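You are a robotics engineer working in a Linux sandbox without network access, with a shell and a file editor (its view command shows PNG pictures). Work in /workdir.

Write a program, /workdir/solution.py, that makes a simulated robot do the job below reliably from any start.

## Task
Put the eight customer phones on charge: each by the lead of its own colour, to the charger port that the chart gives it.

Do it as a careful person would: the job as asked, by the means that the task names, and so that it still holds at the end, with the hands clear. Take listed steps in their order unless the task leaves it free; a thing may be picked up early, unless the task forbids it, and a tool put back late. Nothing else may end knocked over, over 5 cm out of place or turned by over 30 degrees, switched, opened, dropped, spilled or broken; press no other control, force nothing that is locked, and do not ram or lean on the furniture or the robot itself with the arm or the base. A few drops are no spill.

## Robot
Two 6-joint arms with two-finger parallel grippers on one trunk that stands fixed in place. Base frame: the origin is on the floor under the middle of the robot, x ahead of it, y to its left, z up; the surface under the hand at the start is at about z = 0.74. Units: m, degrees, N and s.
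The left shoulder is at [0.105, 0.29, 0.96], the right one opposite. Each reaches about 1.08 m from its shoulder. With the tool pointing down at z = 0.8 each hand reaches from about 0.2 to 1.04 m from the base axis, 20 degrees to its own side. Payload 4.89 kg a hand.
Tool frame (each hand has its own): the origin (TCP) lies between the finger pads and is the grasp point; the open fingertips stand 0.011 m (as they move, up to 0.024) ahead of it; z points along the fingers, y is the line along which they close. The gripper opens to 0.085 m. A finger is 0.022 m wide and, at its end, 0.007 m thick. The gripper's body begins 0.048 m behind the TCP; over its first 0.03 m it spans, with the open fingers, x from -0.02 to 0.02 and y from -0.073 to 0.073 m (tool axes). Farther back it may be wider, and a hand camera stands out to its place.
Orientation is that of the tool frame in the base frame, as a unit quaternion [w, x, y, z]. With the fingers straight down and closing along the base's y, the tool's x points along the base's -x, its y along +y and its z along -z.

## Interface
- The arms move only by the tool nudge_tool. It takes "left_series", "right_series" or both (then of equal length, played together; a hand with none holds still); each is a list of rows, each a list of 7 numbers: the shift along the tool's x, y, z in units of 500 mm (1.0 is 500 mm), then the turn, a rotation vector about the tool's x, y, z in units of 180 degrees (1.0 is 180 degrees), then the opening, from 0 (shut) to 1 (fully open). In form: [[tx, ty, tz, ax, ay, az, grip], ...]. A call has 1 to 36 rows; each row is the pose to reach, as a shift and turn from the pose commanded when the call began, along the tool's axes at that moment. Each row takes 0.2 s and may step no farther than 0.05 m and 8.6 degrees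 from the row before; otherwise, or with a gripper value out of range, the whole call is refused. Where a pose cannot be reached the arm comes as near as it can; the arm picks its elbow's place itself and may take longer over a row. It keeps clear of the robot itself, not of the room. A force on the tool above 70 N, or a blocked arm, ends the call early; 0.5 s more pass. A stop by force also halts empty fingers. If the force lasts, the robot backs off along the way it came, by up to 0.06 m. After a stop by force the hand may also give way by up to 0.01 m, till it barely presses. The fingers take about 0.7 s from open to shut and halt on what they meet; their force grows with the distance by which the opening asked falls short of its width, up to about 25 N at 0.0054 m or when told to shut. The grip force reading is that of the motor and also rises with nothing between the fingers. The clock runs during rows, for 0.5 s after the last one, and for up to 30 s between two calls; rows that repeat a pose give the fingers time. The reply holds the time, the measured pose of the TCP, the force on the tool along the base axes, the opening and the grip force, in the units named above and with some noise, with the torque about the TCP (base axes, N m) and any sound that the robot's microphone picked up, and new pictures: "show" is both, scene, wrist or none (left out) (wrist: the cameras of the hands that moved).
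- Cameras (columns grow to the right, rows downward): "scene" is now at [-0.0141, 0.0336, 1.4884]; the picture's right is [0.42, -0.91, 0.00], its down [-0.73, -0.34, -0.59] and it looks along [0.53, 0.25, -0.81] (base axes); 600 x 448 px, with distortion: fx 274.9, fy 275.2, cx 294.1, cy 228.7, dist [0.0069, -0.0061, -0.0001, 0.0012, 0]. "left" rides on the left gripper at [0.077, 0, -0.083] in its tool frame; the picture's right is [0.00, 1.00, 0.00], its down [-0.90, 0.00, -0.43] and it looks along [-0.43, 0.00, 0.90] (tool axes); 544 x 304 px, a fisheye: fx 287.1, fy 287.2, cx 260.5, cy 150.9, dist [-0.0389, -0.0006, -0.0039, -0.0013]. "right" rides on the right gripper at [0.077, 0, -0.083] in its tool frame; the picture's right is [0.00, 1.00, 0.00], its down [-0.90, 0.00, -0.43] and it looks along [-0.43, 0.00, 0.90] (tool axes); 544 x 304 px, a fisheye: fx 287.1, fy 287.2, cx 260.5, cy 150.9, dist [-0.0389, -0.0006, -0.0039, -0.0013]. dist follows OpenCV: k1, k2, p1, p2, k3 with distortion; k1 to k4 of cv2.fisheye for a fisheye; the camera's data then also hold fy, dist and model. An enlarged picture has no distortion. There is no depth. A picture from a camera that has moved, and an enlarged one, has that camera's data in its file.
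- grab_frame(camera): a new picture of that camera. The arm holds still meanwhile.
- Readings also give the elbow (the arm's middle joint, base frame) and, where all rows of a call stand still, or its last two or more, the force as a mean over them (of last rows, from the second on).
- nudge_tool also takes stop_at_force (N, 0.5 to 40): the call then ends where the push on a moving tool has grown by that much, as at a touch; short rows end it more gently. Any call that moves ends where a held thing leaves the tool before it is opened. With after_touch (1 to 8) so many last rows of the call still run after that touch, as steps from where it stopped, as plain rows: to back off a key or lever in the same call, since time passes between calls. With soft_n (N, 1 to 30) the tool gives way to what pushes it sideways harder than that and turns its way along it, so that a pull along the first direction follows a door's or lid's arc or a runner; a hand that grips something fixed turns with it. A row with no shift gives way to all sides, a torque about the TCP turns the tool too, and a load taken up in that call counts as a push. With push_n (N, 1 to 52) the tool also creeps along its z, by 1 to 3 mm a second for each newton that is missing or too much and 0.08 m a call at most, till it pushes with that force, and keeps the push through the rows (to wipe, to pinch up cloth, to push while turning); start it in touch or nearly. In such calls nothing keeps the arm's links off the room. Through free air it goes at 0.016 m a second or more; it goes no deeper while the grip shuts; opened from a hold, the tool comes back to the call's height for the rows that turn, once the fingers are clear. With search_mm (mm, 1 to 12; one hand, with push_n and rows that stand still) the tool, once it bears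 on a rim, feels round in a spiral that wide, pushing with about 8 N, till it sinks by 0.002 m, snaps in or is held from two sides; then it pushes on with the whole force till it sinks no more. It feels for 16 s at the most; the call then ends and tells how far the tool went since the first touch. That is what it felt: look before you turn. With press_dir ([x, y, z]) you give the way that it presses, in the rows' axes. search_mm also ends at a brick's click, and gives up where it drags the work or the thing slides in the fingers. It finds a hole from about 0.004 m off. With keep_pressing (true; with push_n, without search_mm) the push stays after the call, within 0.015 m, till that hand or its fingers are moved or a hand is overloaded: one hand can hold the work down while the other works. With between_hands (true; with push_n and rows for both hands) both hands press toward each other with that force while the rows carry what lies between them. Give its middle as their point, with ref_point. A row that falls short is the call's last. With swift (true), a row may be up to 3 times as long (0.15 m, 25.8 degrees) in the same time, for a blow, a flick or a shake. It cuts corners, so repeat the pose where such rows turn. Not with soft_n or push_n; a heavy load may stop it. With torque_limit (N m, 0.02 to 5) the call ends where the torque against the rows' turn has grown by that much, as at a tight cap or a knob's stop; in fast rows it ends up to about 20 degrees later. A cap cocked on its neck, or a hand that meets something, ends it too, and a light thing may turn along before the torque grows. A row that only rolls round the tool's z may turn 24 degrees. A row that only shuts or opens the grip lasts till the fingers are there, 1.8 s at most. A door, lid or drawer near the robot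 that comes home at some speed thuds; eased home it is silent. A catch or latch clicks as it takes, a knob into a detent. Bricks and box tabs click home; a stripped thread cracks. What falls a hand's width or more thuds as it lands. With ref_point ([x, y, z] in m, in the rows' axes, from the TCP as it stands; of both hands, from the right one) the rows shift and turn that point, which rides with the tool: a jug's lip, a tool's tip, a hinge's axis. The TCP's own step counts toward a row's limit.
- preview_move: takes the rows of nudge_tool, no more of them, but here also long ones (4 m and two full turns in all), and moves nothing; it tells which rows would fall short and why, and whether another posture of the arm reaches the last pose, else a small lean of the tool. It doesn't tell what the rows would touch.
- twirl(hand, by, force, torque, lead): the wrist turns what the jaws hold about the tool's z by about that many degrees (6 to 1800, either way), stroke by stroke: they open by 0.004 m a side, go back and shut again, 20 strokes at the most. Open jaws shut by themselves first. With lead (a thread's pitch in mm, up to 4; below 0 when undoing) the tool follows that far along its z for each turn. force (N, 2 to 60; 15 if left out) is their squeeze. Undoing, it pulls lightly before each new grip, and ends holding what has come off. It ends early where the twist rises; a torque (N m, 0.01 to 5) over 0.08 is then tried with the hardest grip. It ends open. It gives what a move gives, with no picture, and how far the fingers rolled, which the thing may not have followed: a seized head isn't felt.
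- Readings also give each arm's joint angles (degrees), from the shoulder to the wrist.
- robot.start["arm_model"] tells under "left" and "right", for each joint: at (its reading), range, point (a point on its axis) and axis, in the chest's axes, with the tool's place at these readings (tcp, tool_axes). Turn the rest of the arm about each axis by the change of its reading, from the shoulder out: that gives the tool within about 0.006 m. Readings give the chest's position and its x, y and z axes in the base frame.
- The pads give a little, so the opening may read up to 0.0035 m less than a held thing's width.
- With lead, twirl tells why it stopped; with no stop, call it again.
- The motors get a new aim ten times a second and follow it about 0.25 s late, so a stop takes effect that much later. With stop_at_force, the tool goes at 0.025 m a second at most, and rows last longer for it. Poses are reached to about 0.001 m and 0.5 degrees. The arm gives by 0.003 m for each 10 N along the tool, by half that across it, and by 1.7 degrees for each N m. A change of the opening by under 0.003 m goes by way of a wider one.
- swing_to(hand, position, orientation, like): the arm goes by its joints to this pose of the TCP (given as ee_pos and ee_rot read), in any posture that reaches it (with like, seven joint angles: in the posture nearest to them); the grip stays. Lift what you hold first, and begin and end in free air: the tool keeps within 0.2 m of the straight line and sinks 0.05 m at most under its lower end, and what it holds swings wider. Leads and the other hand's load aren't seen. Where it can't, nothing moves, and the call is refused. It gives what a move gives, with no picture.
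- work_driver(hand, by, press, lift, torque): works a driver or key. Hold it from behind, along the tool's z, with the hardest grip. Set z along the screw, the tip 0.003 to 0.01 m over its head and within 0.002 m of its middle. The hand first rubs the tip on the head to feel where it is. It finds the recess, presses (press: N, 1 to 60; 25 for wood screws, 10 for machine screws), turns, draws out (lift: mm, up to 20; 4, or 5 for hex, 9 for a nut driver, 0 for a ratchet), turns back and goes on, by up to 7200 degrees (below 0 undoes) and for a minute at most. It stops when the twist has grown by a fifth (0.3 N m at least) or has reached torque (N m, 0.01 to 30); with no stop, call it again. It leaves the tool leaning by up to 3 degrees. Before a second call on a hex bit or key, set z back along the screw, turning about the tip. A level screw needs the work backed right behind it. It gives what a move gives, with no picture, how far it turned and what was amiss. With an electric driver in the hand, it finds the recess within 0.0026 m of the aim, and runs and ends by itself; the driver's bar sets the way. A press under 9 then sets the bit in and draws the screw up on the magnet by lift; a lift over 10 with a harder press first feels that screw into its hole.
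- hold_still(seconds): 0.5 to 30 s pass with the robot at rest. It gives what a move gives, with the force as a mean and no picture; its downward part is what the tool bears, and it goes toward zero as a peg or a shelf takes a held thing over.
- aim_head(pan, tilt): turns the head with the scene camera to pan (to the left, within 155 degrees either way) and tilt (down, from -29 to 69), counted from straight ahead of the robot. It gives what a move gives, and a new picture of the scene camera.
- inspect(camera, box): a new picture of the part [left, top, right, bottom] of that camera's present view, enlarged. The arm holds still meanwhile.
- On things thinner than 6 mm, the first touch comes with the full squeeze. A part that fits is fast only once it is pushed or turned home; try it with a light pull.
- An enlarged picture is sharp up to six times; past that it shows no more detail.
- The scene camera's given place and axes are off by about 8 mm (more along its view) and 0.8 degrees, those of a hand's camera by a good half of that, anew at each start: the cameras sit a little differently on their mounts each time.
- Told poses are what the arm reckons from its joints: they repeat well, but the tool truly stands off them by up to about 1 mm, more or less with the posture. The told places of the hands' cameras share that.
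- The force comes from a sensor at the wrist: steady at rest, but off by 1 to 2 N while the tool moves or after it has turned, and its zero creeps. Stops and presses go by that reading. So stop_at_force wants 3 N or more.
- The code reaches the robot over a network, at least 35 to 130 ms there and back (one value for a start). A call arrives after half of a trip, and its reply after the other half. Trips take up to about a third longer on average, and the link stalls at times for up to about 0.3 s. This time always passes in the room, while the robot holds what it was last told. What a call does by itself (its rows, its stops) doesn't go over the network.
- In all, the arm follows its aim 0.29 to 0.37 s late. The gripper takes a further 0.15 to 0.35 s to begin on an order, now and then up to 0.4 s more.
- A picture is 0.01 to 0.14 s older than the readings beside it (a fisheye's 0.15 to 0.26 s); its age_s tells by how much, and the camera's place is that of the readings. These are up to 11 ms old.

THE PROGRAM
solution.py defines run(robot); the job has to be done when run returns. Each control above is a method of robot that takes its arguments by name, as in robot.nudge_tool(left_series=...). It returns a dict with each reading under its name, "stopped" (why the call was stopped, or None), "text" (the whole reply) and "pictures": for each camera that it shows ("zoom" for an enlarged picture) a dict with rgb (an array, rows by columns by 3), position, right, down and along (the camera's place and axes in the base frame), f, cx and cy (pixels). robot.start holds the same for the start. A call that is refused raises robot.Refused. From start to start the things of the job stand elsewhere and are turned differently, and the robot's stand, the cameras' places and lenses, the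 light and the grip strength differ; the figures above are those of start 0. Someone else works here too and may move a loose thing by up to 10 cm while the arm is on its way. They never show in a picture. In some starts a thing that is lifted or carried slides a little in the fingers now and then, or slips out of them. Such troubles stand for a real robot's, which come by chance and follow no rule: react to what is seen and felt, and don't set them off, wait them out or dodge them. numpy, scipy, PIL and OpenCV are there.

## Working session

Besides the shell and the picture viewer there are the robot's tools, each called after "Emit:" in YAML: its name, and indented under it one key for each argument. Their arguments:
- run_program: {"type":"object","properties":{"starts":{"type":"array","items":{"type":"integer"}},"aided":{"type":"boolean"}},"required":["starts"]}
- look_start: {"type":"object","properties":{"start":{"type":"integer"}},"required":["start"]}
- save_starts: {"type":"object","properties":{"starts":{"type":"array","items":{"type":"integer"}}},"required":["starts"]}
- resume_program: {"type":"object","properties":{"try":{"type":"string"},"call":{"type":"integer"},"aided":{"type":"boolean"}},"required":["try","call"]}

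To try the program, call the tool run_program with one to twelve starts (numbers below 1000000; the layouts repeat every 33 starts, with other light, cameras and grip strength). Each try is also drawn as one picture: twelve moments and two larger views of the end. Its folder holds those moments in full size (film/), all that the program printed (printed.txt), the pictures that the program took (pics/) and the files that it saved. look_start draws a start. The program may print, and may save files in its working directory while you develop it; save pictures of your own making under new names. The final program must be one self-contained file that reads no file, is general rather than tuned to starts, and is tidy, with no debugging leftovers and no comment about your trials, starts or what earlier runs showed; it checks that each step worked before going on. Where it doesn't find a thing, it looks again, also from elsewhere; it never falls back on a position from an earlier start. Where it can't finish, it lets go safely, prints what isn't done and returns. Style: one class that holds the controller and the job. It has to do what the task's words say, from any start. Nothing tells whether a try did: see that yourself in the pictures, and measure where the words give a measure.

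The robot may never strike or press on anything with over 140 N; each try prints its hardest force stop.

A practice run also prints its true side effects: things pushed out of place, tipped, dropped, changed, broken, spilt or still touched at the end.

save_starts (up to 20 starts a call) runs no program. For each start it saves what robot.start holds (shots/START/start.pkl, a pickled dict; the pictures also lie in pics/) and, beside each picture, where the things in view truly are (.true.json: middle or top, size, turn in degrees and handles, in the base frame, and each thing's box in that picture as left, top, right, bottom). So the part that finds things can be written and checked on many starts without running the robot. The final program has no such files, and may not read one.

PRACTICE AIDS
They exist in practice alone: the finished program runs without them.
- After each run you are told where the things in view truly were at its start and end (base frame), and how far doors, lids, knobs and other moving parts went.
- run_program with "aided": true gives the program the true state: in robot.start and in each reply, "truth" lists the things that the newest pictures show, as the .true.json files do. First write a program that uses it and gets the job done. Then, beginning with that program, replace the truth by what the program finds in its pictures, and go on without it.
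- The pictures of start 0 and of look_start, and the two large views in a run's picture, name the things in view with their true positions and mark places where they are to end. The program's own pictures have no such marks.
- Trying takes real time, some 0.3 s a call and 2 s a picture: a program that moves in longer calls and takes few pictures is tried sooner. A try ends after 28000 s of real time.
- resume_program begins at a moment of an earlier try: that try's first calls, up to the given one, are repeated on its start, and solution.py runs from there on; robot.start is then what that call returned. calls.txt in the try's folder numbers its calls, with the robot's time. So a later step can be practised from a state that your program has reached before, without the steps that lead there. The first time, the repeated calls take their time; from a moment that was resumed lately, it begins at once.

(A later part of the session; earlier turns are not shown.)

View /workdir/tmp/a.png

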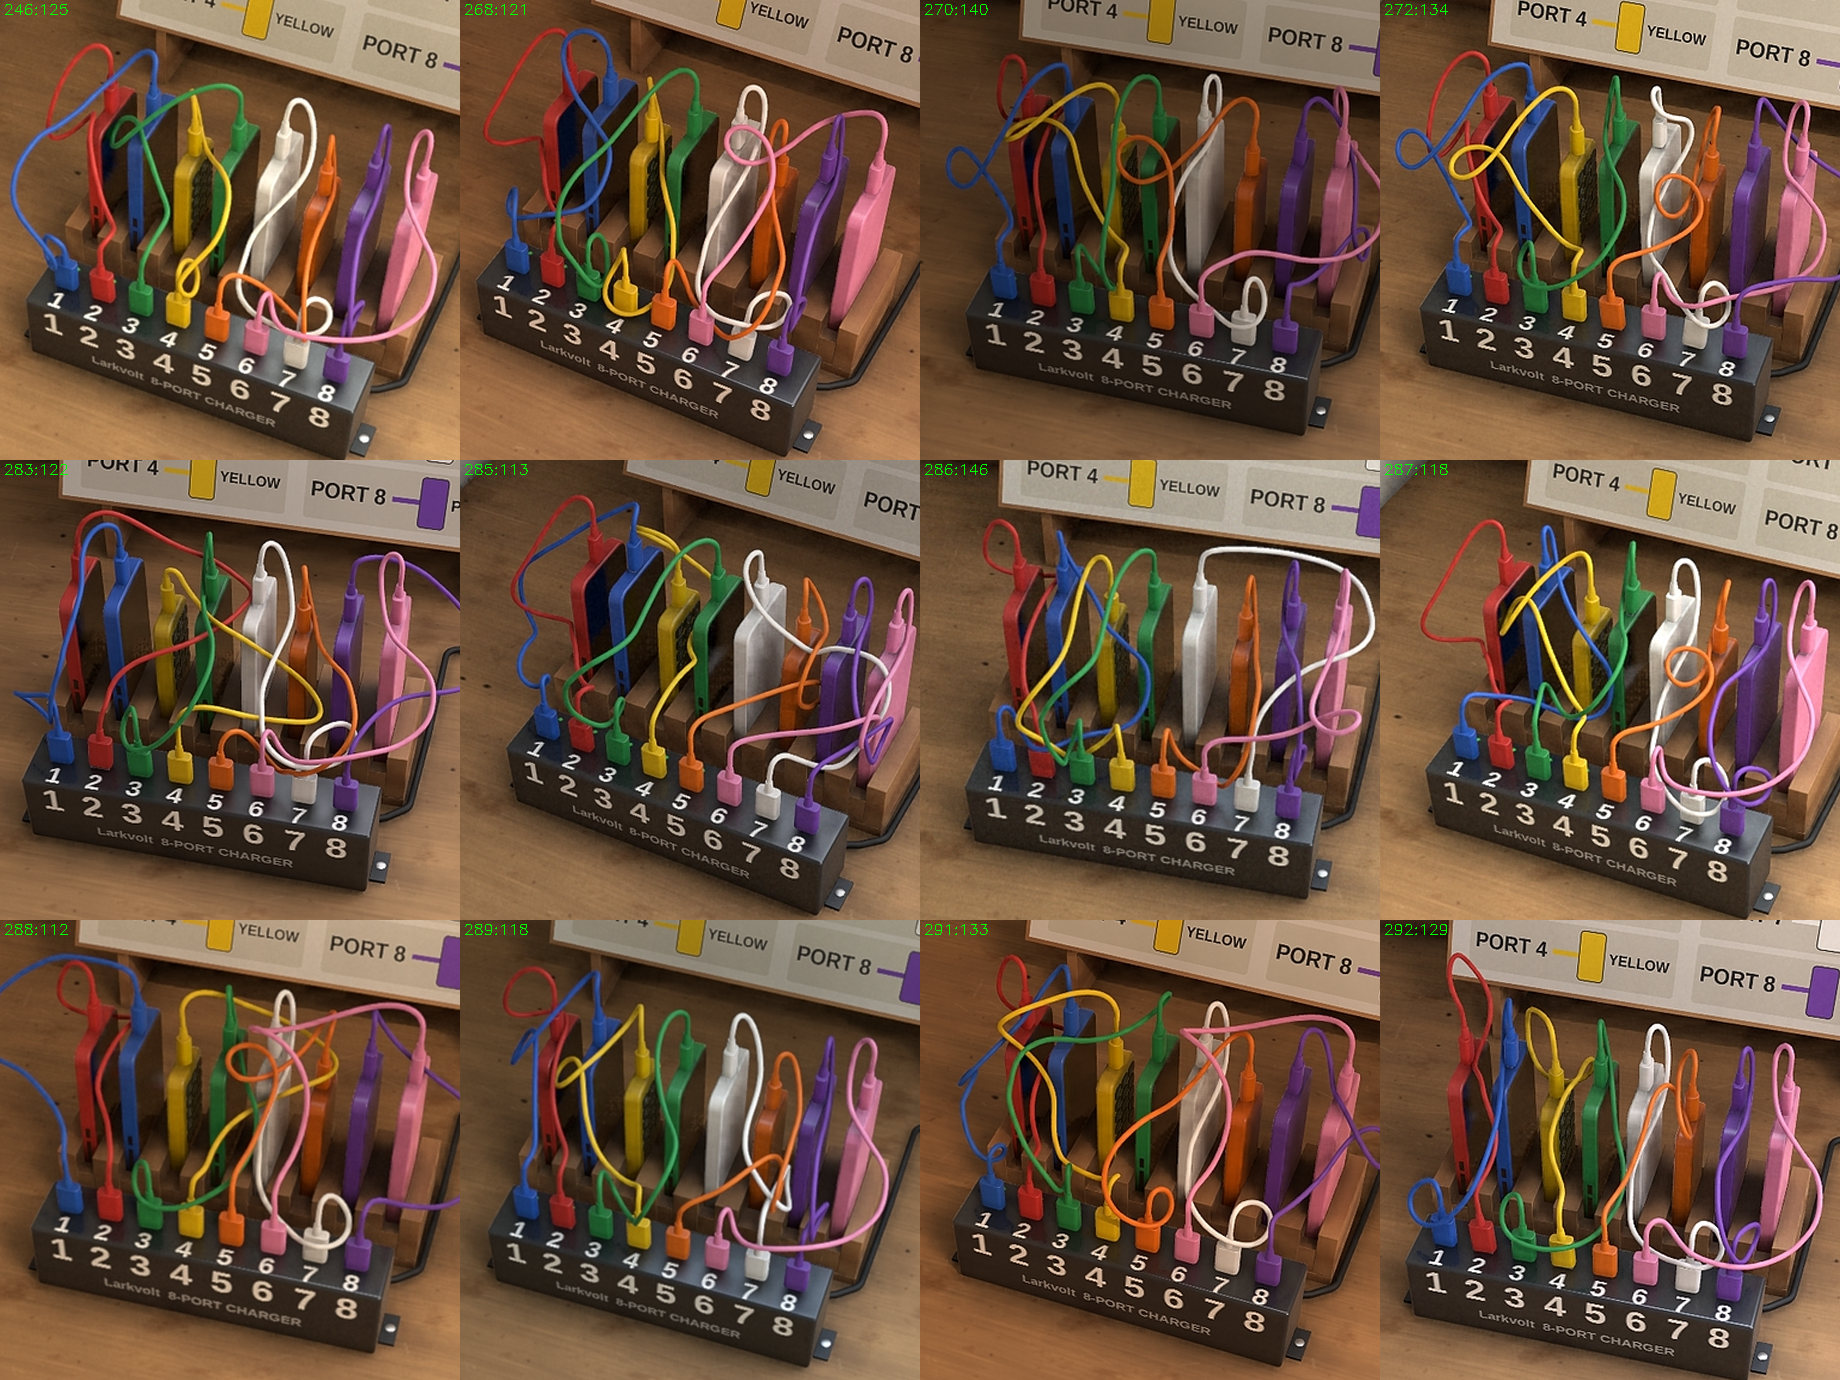

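```bash
cd /workdir; ls; wc src/*; cat mk.sh; cat tmp/main.py; cat src/a_geom.py
```

```text
mk.sh
pics
runs
shots
solution.py
src
start0
tmp
   261   1811  12216 src/a_geom.py
   187   1046   8996 src/b_vis.py
   288   2199  16705 src/c_plug.py
   103    695   4810 src/d_grip.py
  1016   5982  53821 src/e_main.py
    88    720   6008 src/z_dev.py
  1943  12453 102556 total
cd /workdir; cat src/[a-z]_*.py > tmp/all.py; cat tmp/all.py "$@" > solution.py; python -m py_compile solution.py; rm -rf __pycache__
LIMIT = 1800
def after_lead(job, pair):
    if job.robot.n > getattr(job, 'shot', 0): v = job.look(np.array([0.02, 0.0, 0.1]), 0.3, 'scene'); job.log('scene v%d' % v.n); job.shot = job.robot.n
def main(job):
    try: job.run()
    except TimeoutError: job.log('TIMEOUT'); job.notes.append('TIMEOUT')
    v = job.look(np.array((0.05, 0, 0.1)), 0.2, 'scene'); job.log('final scene v%d' % v.n); job.notes.append('|%.0f|' % job.reading['clock'])
"""Puts eight phones on charge, each by its own lead, to the port that the chart names."""
import re
from contextlib import suppress
from itertools import product
from types import SimpleNamespace as Record

import cv2
import numpy as np
from scipy import ndimage
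from scipy.optimize import least_squares, linear_sum_assignment
from scipy.spatial import cKDTree
from scipy.spatial.transform import Rotation

HANDS = ("left", "right")
AHEAD, LEFT, UP = np.eye(3)
MM = 0.001

# The charging station in its own frame: the origin is on the desk under the middle of the
# row of ports, x runs toward the rack, y to the left. Boxes are (x0, x1, y0, y1, z0, z1).
DESK_HEIGHT = 0.74
PORTS = np.array([[0.0, 0.105 - 0.030 * i, 0.062] for i in range(8)])
LAMPS = PORTS + [0.017, 0.0, -0.0004]
SLOTS = np.array([[0.110, 0.119 - 0.034 * i, 0.0] for i in range(8)])
CHARGER = (-0.026, 0.026, -0.128, 0.128, 0.0, 0.062)
RACK = (0.063, 0.157, -0.146, 0.146, 0.0, 0.050)
DESK = (-0.328, 0.47, -1.2, 0.388, -0.1, 0.0)
ICONS = np.array([[0.396 - 0.023 * i, y, 0.250 - 0.051 * i]
                  for y in (0.083, -0.119) for i in range(4)])
WALLS = [(-2.0, 2.0, 0.388, 2.0, -1.0, 2.0), (0.46, 2.0, -2.0, 2.0, -1.0, 2.0)]
CHART = [(0.284 + 0.45 * low, 0.47, -0.217, 0.217, low, high)
         for low, high in ((0.058, 0.09), (0.09, 0.13), (0.13, 0.2), (0.2, 0.4))]
FURNITURE = [
    CHARGER, RACK, *CHART,
    (-0.012, 0.012, -0.144, 0.144, 0.0, 0.008),  # the charger's lugs
    (0.307, 0.47, 0.162, 0.178, 0.0, 0.06),      # the chart's feet
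    (0.307, 0.47, -0.178, -0.162, 0.0, 0.06),
    (-0.08, 0.47, -0.56, -0.42, 0.0, 0.11),      # someone else's work
    (-0.08, 0.47, -1.2, -0.55, 0.0, 0.36)]
# How likely the arches of plugged cables are to sway so far out of their box.
SWAYS = ((0.8, (-0.01, 0.02, -0.005, 0.05, 0.0, 0.025)),
         (0.4, (-0.03, 0.08, -0.09, 0.09, 0.0, 0.025)))
SEARCH_SPOTS = np.array([[x, y, 0.0] for x, y in (
    (0.19, 0.21), (-0.09, 0.21), (-0.19, 0.0), (-0.08, -0.24), (0.19, -0.23), (0.25, 0.0),
    (-0.22, 0.24), (-0.22, -0.27))])

# Plugs in their own frame: the origin is the middle of the body's front face, x runs toward
# the metal tip, y along the wide side. The tip's sections are (x, width, thickness, rounding);
# the fingers stay behind the front face by the setback.
PLUGS = {
    "usb": Record(
        length=24 * MM, width=17 * MM, thick=9 * MM, round=3 * MM, setback=3 * MM,
        tip=MM * np.array([(0, 12, 4.5, 0.1), (7, 12, 4.5, 0.1), (8.95, 10.7, 2.6, 0.1)])),
    "flat": Record(
        length=21.85 * MM, width=13 * MM, thick=8.4 * MM, round=3 * MM, setback=1.8 * MM,
        tip=MM * np.array([(0, 8.3, 2.6, 1), (6.35, 8.3, 2.6, 1), (6.65, 7.7, 2, 0.7)])),
    "barrel": Record(
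        length=22 * MM, width=10 * MM, thick=10 * MM, round=3.6 * MM, setback=1.8 * MM,
        tip=MM * np.array([(0, 5.5, 5.5, 2.75), (8.5, 5.5, 5.5, 2.75), (9, 4.5, 4.5, 2.25)])),
}
SLEEVE = Record(length=9 * MM, wide=3.43 * MM, narrow=2.42 * MM)
CABLE = Record(length=22 * MM, width=3.6 * MM, thick=3.6 * MM, round=1.8 * MM, setback=0.0)

# For each colour: its look beside WOOD, its phone's plug, height and half width.
WOOD = (160, 122, 86)
COLOURS = {
    "red": Record(rgb=(205, 58, 52), plug="flat", height=0.1405, half=0.036),
    "blue": Record(rgb=(58, 100, 195), plug="flat", height=0.1445, half=0.036),
    "yellow": Record(rgb=(215, 180, 48), plug="barrel", height=0.1225, half=0.026),
    "green": Record(rgb=(55, 145, 72), plug="flat", height=0.1405, half=0.036),
    "white": Record(rgb=(225, 222, 220), plug="flat", height=0.1445, half=0.036),
    "orange": Record(rgb=(222, 118, 52), plug="barrel", height=0.1225, half=0.026),
    "purple": Record(rgb=(125, 70, 172), plug="flat", height=0.1405, half=0.036),
    "pink": Record(rgb=(232, 145, 180), plug="flat", height=0.1445, half=0.036),
}
GLOSS_AND_SHADE = {"orange": ((212, 138, 91), (230, 156, 108), (185, 84, 18)),
                   "yellow": ((222, 204, 112), (235, 222, 140), (130, 88, 10)),
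                   "pink": ((200, 173, 205), (195, 175, 225)), "purple": ((192, 154, 216),)}

# The right arm; the left one is its mirror image.
ARM_BASE = np.array([0.06, -0.42, 0.96])
UPPER_ARM, FOREARM, WRIST_SIDE, WRIST_AHEAD, TOOL_LENGTH = 0.425, 0.392, 0.134, 0.1, 0.2421
JOINT_LOW = np.radians([-165, -90, 9, -60, 18, -171])
JOINT_HIGH = np.radians([165, 108, 156, 268, 162, 171])
MIRROR = np.diag([1.0, -1.0, 1.0])
FINGERS_DOWN = np.diag([-1.0, 1.0, -1.0])
FULL_OPENING = 0.085
FINGER_TIP, FINGER_HALF, FINGER_THICK = 0.0232, 0.011, 0.0075
SLOPES = (30, 35, 42, 50, 58, 65, 72, 79, 85, 90, 96, 102, 108, 113, 118, 125, 135)
# Straight edges of a finger that its hand's camera sees, from the middle of the pad's end.
FINGER_EDGES = MM * np.array([
    [(10.1, 0.5, -1.6), (10.1, 6, -1.6)], [(-8, -0.1, -0.2), (8, -0.1, -0.2)],
    [(-11.4, 0.25, -3), (-11.4, 0.25, -12)], [(10.6, 1.85, -3), (10.6, 1.85, -14)],
    [(10.6, 6.9, -3), (10.6, 6.9, -14)]])
HAND_CAMERA = np.array([[0.0, -0.9027, -0.4303, 0.0769], [1.0, 0.0, 0.0, 0.0],
                        [0.0, -0.4303, 0.9027, -0.0832], [0.0, 0.0, 0.0, 1.0]])
TRUNK = [(-0.3, 0.15, -0.5, 0.5, 0.0, 0.81), (-0.3, 0.09, -0.1, 0.1, 0.0, 1.6)]
PARKED = {"left": (0.38, 0.38, 1.38), "right": (0.42, -0.36, 1.2)}


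# ---------------------------------------------------------------- geometry and kinematics

def unit(v):
    return v / np.linalg.norm(v, axis=-1, keepdims=True)


def bearing_of(v):
    return np.degrees(np.arctan2(v[1], v[0])) % 360


def spin(axis, angle):
    """Rotation matrices about a coordinate axis, by angles in radians."""
    angle = np.asarray(angle, float)
    i, j = (axis + 1) % 3, (axis + 2) % 3
    rot = np.zeros(angle.shape + (3, 3))
    rot[..., axis, axis] = 1
    rot[..., i, i] = rot[..., j, j] = np.cos(angle)
    rot[..., j, i] = np.sin(angle)
    rot[..., i, j] = -np.sin(angle)
    return rot


def turned(yaw=0.0, pitch=0.0, roll=0.0):
    return spin(2, np.radians(yaw)) @ spin(1, np.radians(pitch)) @ spin(0, np.radians(roll))


def pose(place=(0, 0, 0), rot=np.eye(3)):
    place, rot = np.asarray(place, float), np.asarray(rot, float)
    frame = np.zeros(np.broadcast_shapes(place.shape[:-1], rot.shape[:-2]) + (4, 4))
    frame[..., :3, :3], frame[..., :3, 3], frame[..., 3, 3] = rot, place, 1
    return frame


def twist(six):
    """The pose given by a shift and a rotation vector."""
    six = np.asarray(six, float)
    return pose(six[..., :3], Rotation.from_rotvec(six[..., 3:]).as_matrix())


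def shifted(frame, by):
    return pose(by) @ frame


def into(frame, points):
    """Outer points in the frame's own coordinates."""
    return (np.asarray(points) - frame[:3, 3]) @ frame[:3, :3]


def out_of(frame, points):
    return np.asarray(points) @ frame[:3, :3].T + frame[:3, 3]


def carried(frames, points):
    """The same points in each of many frames."""
    return points @ np.swapaxes(frames[..., :3, :3], -1, -2) + frames[..., None, :3, 3]


def apart(a, b):
    """The distance and the angle (degrees) between two poses."""
    turn = Rotation.from_matrix(a[:3, :3].T @ b[:3, :3]).magnitude()
    return np.linalg.norm(a[:3, 3] - b[:3, 3]), np.degrees(turn)


def forward(hand, joints):
    q1, q2, q3, q4, q5, q6 = np.moveaxis(joints, -1, 0)
    nod = q2 + q3 - q4
    wrist = np.stack([
        UPPER_ARM * np.sin(q2) + FOREARM * np.sin(q2 + q3) + WRIST_AHEAD * np.cos(nod),
        np.full_like(q1, WRIST_SIDE),
        UPPER_ARM * np.cos(q2) + FOREARM * np.cos(q2 + q3) - WRIST_AHEAD * np.sin(nod)], -1)
    rot = spin(2, q1) @ spin(1, nod) @ spin(0, np.pi / 2 - q5) @ FINGERS_DOWN @ spin(2, q6)
    place = ARM_BASE + (spin(2, q1) @ wrist[..., None])[..., 0] + TOOL_LENGTH * rot[..., 2]
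    return pose(place @ MIRROR, MIRROR @ rot @ MIRROR) if hand == "left" else pose(place, rot)


def inverse(hand, frames):
    """Joint angles for tool poses, elbow up and wrist unflipped; NaN where out of reach."""
    place, rot = frames[..., :3, 3], frames[..., :3, :3]
    if hand == "left":
        place, rot = place @ MIRROR, MIRROR @ rot @ MIRROR
    x, y, z = np.moveaxis(place - TOOL_LENGTH * rot[..., 2] - ARM_BASE, -1, 0)
    with np.errstate(invalid="ignore"):
        q1 = np.arctan2(y, x) - np.arcsin(WRIST_SIDE / np.hypot(x, y))
        rot = spin(2, -q1) @ rot
        lean, nod = np.arcsin(rot[..., 1, 2]), np.arctan2(-rot[..., 0, 2], -rot[..., 2, 2])
        roll = FINGERS_DOWN @ spin(0, -lean) @ spin(1, -nod) @ rot
        out = np.sqrt(x * x + y * y - WRIST_SIDE ** 2) - WRIST_AHEAD * np.cos(nod)
        up = z + WRIST_AHEAD * np.sin(nod)
        stretch = (out ** 2 + up ** 2 - UPPER_ARM ** 2 - FOREARM ** 2) / (2 * UPPER_ARM * FOREARM)
        q3 = np.arccos(np.where(stretch < 1.02, np.minimum(stretch, 1), np.nan))
        q2 = (np.arctan2(out, up)
              - np.arctan2(FOREARM * np.sin(q3), UPPER_ARM + FOREARM * np.cos(q3)))
    return np.stack([q1, q2, q3, q2 + q3 - nod, np.pi / 2 - lean,
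                     np.arctan2(roll[..., 1, 0], roll[..., 0, 0])], -1)


def tool_balls(opening):
    """Balls (x, y, z, radius) that cover the gripper and its camera; 20 for the pads first."""
    half = opening / 2
    balls = [(x, side * (half + 0.0035), z, 0.0045)
             for x, side, z in product((-0.007, 0.007), (-1, 1), np.linspace(0.0185, -0.01, 5))]
    for side in (-1, 1):
        balls += [(0, side * (half + 0.017), -0.026, 0.016),
                  (0, side * (0.040 + half / 3), -0.048, 0.019),
                  (0, side * (0.045 + half / 4), -0.068, 0.020), (0, side * 0.020, -0.060, 0.021),
                  (0, side * 0.022, -0.088, 0.028)]
    balls += [(0, 0, z, 0.041) for z in (-0.108, -0.135, -0.165, -0.195, -0.225)]
    balls += [(0, 0, -0.255, 0.050), (0.083, 0, -0.094, 0.020), (0.055, 0, -0.108, 0.012),
              (-0.042, 0, -0.085, 0.021), (-0.042, 0, -0.100, 0.021)]
    return np.array(balls)


def arm_balls(hand, joints):
    """Balls that cover the arm's links: 8 for the wrist first. Gives centres and radii."""
    q1, q2, q3, q4 = np.moveaxis(joints[..., :4], -1, 0)
    base = spin(2, q1)
    side = base[..., 1]
    upper, fore, ahead = ((base @ spin(1, q))[..., 2]
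                          for q in (q2, q2 + q3, q2 + q3 - q4 + np.pi / 2))
    elbow = UPPER_ARM * upper + 0.007 * side
    wrist = elbow + FOREARM * fore
    balls = [(wrist + s * side, 0.044) for s in (-0.018, 0.02, 0.055, 0.09)]
    balls += [(wrist + 0.127 * side + s * ahead, 0.044) for s in (-0.018, 0.02, 0.05, 0.08)]
    balls += [(elbow + s * fore, 0.044) for s in np.linspace(0.06, 0.35, 7)]
    balls += [(elbow + s * side, 0.062) for s in (0.015, 0.08, 0.145)]
    balls += [(0.138 * side + s * upper, 0.062) for s in np.linspace(0, 0.36, 6)]
    balls += [(0.07 * side, 0.065)] + [(0 * side - s * UP, 0.11) for s in (0, 0.07, 0.14)]
    centres = np.stack([centre for centre, _ in balls], -2) + ARM_BASE
    return centres @ MIRROR if hand == "left" else centres, np.array([r for _, r in balls])


def box_distance(points, boxes):
    """The distance from each point to the nearest of the boxes, negative inside."""
    x, y, z = np.moveaxis(np.asarray(points, np.float32), -1, 0).copy()
    nearest = np.ones_like(x)
    for x0, x1, y0, y1, z0, z1 in np.asarray(boxes, np.float32):
        gaps = np.maximum(x0 - x, x - x1), np.maximum(y0 - y, y - y1), np.maximum(z0 - z, z - z1)
        outside = np.sqrt(sum(np.maximum(gap, 0) ** 2 for gap in gaps))
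        nearest = np.minimum(nearest, outside + np.minimum(np.maximum.reduce(gaps), 0))
    return nearest


def ball_distance(centres, radii, others, other_radii):
    """The least gap between two sets of balls."""
    square = ((centres ** 2).sum(-1)[..., None] + (others ** 2).sum(-1)[..., None, :]
              - 2 * centres @ np.swapaxes(others, -1, -2))
    return (np.sqrt(abs(square)) - radii[:, None] - other_radii).min((-1, -2))


def box_at(point, half_x, half_y, below, above):
    x, y, z = point
    return x - half_x, x + half_x, y - half_y, y + half_y, z - below, z + above


def box_corners(box):
    return np.array(list(product(box[0:2], box[2:4], box[4:6])))


def grid(*axes):
    return np.stack(np.meshgrid(*axes, indexing="ij"), -1).reshape(-1, len(axes))
```

```bash
cd /workdir; cat src/b_vis.py
```

```text
# ---------------------------------------------------------------- pictures

def project(view, points):
    local = into(view.frame, points)
    return view.centre + view.f * local[..., :2] / np.maximum(local[..., 2:], 0.005)


def on_level(view, pixels, height):
    """Where the rays through these pixels meet a level plane."""
    flat = (np.asarray(pixels, float) - view.centre) / view.f
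    rays = np.concatenate([flat, np.ones_like(flat[..., :1])], -1) @ view.frame[:3, :3].T
    return view.frame[:3, 3] + rays * (height - view.frame[2, 3]) / np.minimum(rays[..., 2:], -0.01)


def pixels_per_mm(view, point):
    return view.f * MM / max(into(view.frame, point)[2], 0.03)


def sample(image, pixels, outside=0.0):
    """The image's values at pixel positions of any shape."""
    flat = np.asarray(pixels, np.float32).reshape(-1, 2)
    padded = np.resize(flat, (len(flat) // 512 + 1, 512, 2))
    values = cv2.remap(image, padded, None, cv2.INTER_LINEAR, borderValue=(outside,) * 4)
    return values.reshape(-1, *image.shape[2:])[:len(flat)].reshape(
        np.shape(pixels)[:-1] + image.shape[2:])


def in_picture(view, pixels, margin=2):
    size = np.array(view.rgb.shape[1::-1])
    return ((pixels > margin) & (pixels < size - 1 - margin)).all(-1)


def tint(rgb):
    """Logarithmic colour: red against green, blue against green, and brightness."""
    log = np.log(np.asarray(rgb, np.float32) + 8)
    return np.stack([log[..., 0] - log[..., 1], log[..., 2] - log[..., 1], log.mean(-1)], -1)


def find_station(view):
    """The station's rough pose: a grey box on bare wood with a row of gaudy phones behind."""
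    colours = tint(cv2.GaussianBlur(view.rgb, (0, 0), 1.0))
    desk = project(view, grid(np.linspace(0.4, 0.6, 20), np.linspace(-0.3, 0.5, 40), [DESK_HEIGHT]))
    off = colours - np.median(sample(colours, desk[in_picture(view, desk)]), 0)
    unlike_wood = np.linalg.norm(off[..., :2], axis=-1)
    unlike_grey = np.linalg.norm(off[..., :2] + tint(WOOD)[:2], axis=-1)
    along = np.linspace(-0.12, 0.12, 25)
    features = (
        (np.clip(-off[..., 2] / 0.6, 0, 1), grid([-0.026], along, [0.008, 0.025, 0.055])),
        (np.clip((unlike_wood - unlike_grey) / 0.2, 0, 1), grid([-0.015, 0.015], along, [0.062])),
        (np.clip(np.minimum(unlike_wood, unlike_grey) / 0.4, 0, 1),
         grid([0.078, 0.11], along, [0.12, 0.14])),
        (np.clip(1 - unlike_wood / 0.3, 0, 1), grid([-0.045, -0.06], along, [0.0])),
        (np.clip(1 - unlike_wood / 0.3, 0, 1), grid([-0.026], [-0.15, 0.145], [0.02, 0.04, 0.06])))
    places = grid(np.arange(0.35, 0.9, 0.005), np.arange(-0.2, 0.55, 0.005), [DESK_HEIGHT])
    best, found = 0.0, None
    for yaw in range(-12, 13, 3):
        score = sum(sample(image.astype(np.float32),
                           project(view, places[:, None] + points @ turned(yaw).T)).mean(1)
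                    for image, points in features) / len(features)
        if score.max() > best:
            best, found = score.max(), pose(places[score.argmax()], turned(yaw))
    return found, best


def lens_pixel(lens, ray):
    """The pixel of a camera's plain picture that looks along a ray in the camera's axes."""
    side = np.hypot(*ray[:2]) + 1e-9
    radius = side / ray[2]
    if "fisheye" in lens.get("model", ""):
        angle = np.arctan2(side, ray[2])
        radius = angle * np.polyval([*lens["dist"][::-1], 1], angle ** 2)
    return np.array([lens["cx"], lens["cy"]]) + lens["f"] * radius * ray[:2] / side


def view_of(picture):
    told = pose(picture["position"], np.array([picture[k] for k in ("right", "down", "along")]).T)
    return Record(rgb=np.asarray(picture["rgb"], np.float32), f=picture["f"], told=told, frame=told,
                  centre=np.array([picture["cx"], picture["cy"]]), pads=None)


def name_colours(view, points, slack):
    """Which of the eight colours is at each of eight points, and the worst mismatch."""
    wanted = tint([colour.rgb for colour in COLOURS.values()])
    tints = tint(cv2.GaussianBlur(view.rgb, (0, 0), 1.0))
    steps = np.linspace(-slack, slack, 21) / MM * pixels_per_mm(view, points.mean(0))
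    answers = []
    for seen in sample(tints, project(view, points) + grid(steps, steps)[:, None]):
        unlike = np.linalg.norm(
            ((seen - seen.mean(0))[:, None] - (wanted - wanted.mean(0))) * [1, 1, 0.5], axis=-1)
        pairs = linear_sum_assignment(unlike ** 2)
        answers.append((unlike[pairs].max(), [list(COLOURS)[k] for k in pairs[1]]))
    return min(answers)[::-1]


def hidden_pixels(view, solids):
    """The pixels that these convex solids cover; each is given by its corners."""
    hidden = np.zeros(view.rgb.shape[:2], np.uint8)
    for corners in solids:
        depths = into(view.frame, corners)[:, 2] - 0.02
        cuts = [a + (b - a) * ahead / (ahead - behind)
                for (a, ahead), (b, behind) in product(zip(corners, depths), repeat=2)
                if ahead > 0 >= behind]
        if depths.max() > 0:
            pixels = project(view, np.vstack([corners[depths > 0], *cuts]))
            cv2.fillConvexPoly(hidden, cv2.convexHull(pixels.astype(np.int32)), 1)
    return cv2.dilate(hidden, np.ones((5, 5))) > 0


def beyond_desk(view):
    """The pixels that look past the desk's edges."""
    pixels = np.dstack(np.indices(view.rgb.shape[:2])[::-1])
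    return box_distance(on_level(view, pixels, 0.0), [DESK]) > MM


def find_lamps(view, height):
    """The pixels of all small bright green dots."""
    size = view.f * 0.0028 / np.linalg.norm(
        on_level(view, np.array(view.rgb.shape[1::-1]) / 2, height) - view.frame[:3, 3])
    reach = int(max(5, size * 1.2))
    smooth = cv2.GaussianBlur(view.rgb, (0, 0), reach / 5)
    green = smooth[..., 1] - (smooth[..., 0] + smooth[..., 2]) / 2
    kernel = np.ones((2 * reach + 1,) * 2, np.uint8)
    dots = cv2.morphologyEx(green, cv2.MORPH_TOPHAT, kernel)
    found = []
    for row, col in zip(*np.nonzero((dots == cv2.dilate(dots, kernel)) & (dots > 12) & (green > 8))):
        patch = dots[max(row - reach, 0):row + reach + 1, max(col - reach, 0):col + reach + 1]
        if patch.shape != kernel.shape:
            continue
        patch = np.clip(patch - 0.4 * dots[row, col], 0, None)
        if not (patch[[0, -1]].any() or patch[:, [0, -1]].any()):
            found.append(np.array(ndimage.center_of_mass(patch))[::-1] + [col - reach, row - reach])
    return np.array(found).reshape(-1, 2)


def match_lamp_row(view, pixels, rough):
    """The station's pose from a picture that shows all eight lamps, or None."""
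    points = on_level(view, pixels, rough[2, 3] + LAMPS[0, 2])
    for first, last in product(points, points):
        row = first - last
        if abs(np.linalg.norm(row) - 0.21) < 0.012 and unit(row) @ rough[:3, 1] > 0.9:
            if cKDTree(points).query(np.linspace(first, last, 8))[0].max() < 0.003:
                rot = spin(2, np.arctan2(-row[0], row[1]))
                return pose((first + last) / 2 - rot @ LAMPS.mean(0), rot)
    return None


def match_lamps(view, pixels, station):
    """The lamps that lie near the found dots, and these dots."""
    gap, nearest = cKDTree(LAMPS).query(
        into(station, on_level(view, pixels, station[2, 3] + LAMPS[0, 2])))
    return LAMPS[nearest[gap < 0.012]], pixels[gap < 0.012]


def spot_fingertip(view, tip):
    """The pixel at which a fingertip, given in the tool's frame, is truly seen."""
    per_mm = pixels_per_mm(view, tip)
    shifts = grid(*[np.arange(-6, 6.01, 0.1) * per_mm] * 2)
    tints, score = tint(cv2.GaussianBlur(view.rgb, (0, 0), 0.12 * per_mm)), 0
    for first, last in project(view, tip + FINGER_EDGES * [1, np.sign(tip[1]), 1]):
        lines = shifts[:, None] + np.linspace(first, last, 12)
        across = 0.2 * per_mm * unit(last - first)[::-1] * [1, -1]
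        steps = sample(tints, lines + across) - sample(tints, lines - across)
        score += np.linalg.norm((steps * in_picture(view, lines, 5)[..., None]).mean(1), axis=1) ** 0.5
    return project(view, tip) + shifts[score.argmax()]


def adjust(sightings, fingers, station):
    """The station's pose and the camera's offset on its mount that best explain what it saw."""
    def solution(x):
        return station @ pose(x[:3] * MM, turned(x[3])), twist(x[4:] * np.repeat([0.003, 0.005], 3))

    def miss(view, frame, points, pixels):
        moved = Record(f=view.f, centre=view.centre, frame=frame)
        return (project(moved, points) - pixels).ravel() / pixels_per_mm(moved, points.mean(0))

    def misses(x):
        place, mount = solution(x)
        return np.concatenate([
            0.1 * x[4:],
            *(3 * miss(view, HAND_CAMERA @ mount, tip[None], pixel) for view, tip, pixel in fingers),
            *(miss(view, view.told @ mount, out_of(place, lamps), pixels)
              for view, lamps, pixels in sightings)])

    fit = least_squares(misses, np.zeros(10), loss="soft_l1", f_scale=0.3)
    return *solution(fit.x), np.median(abs(fit.fun[6:]))
```

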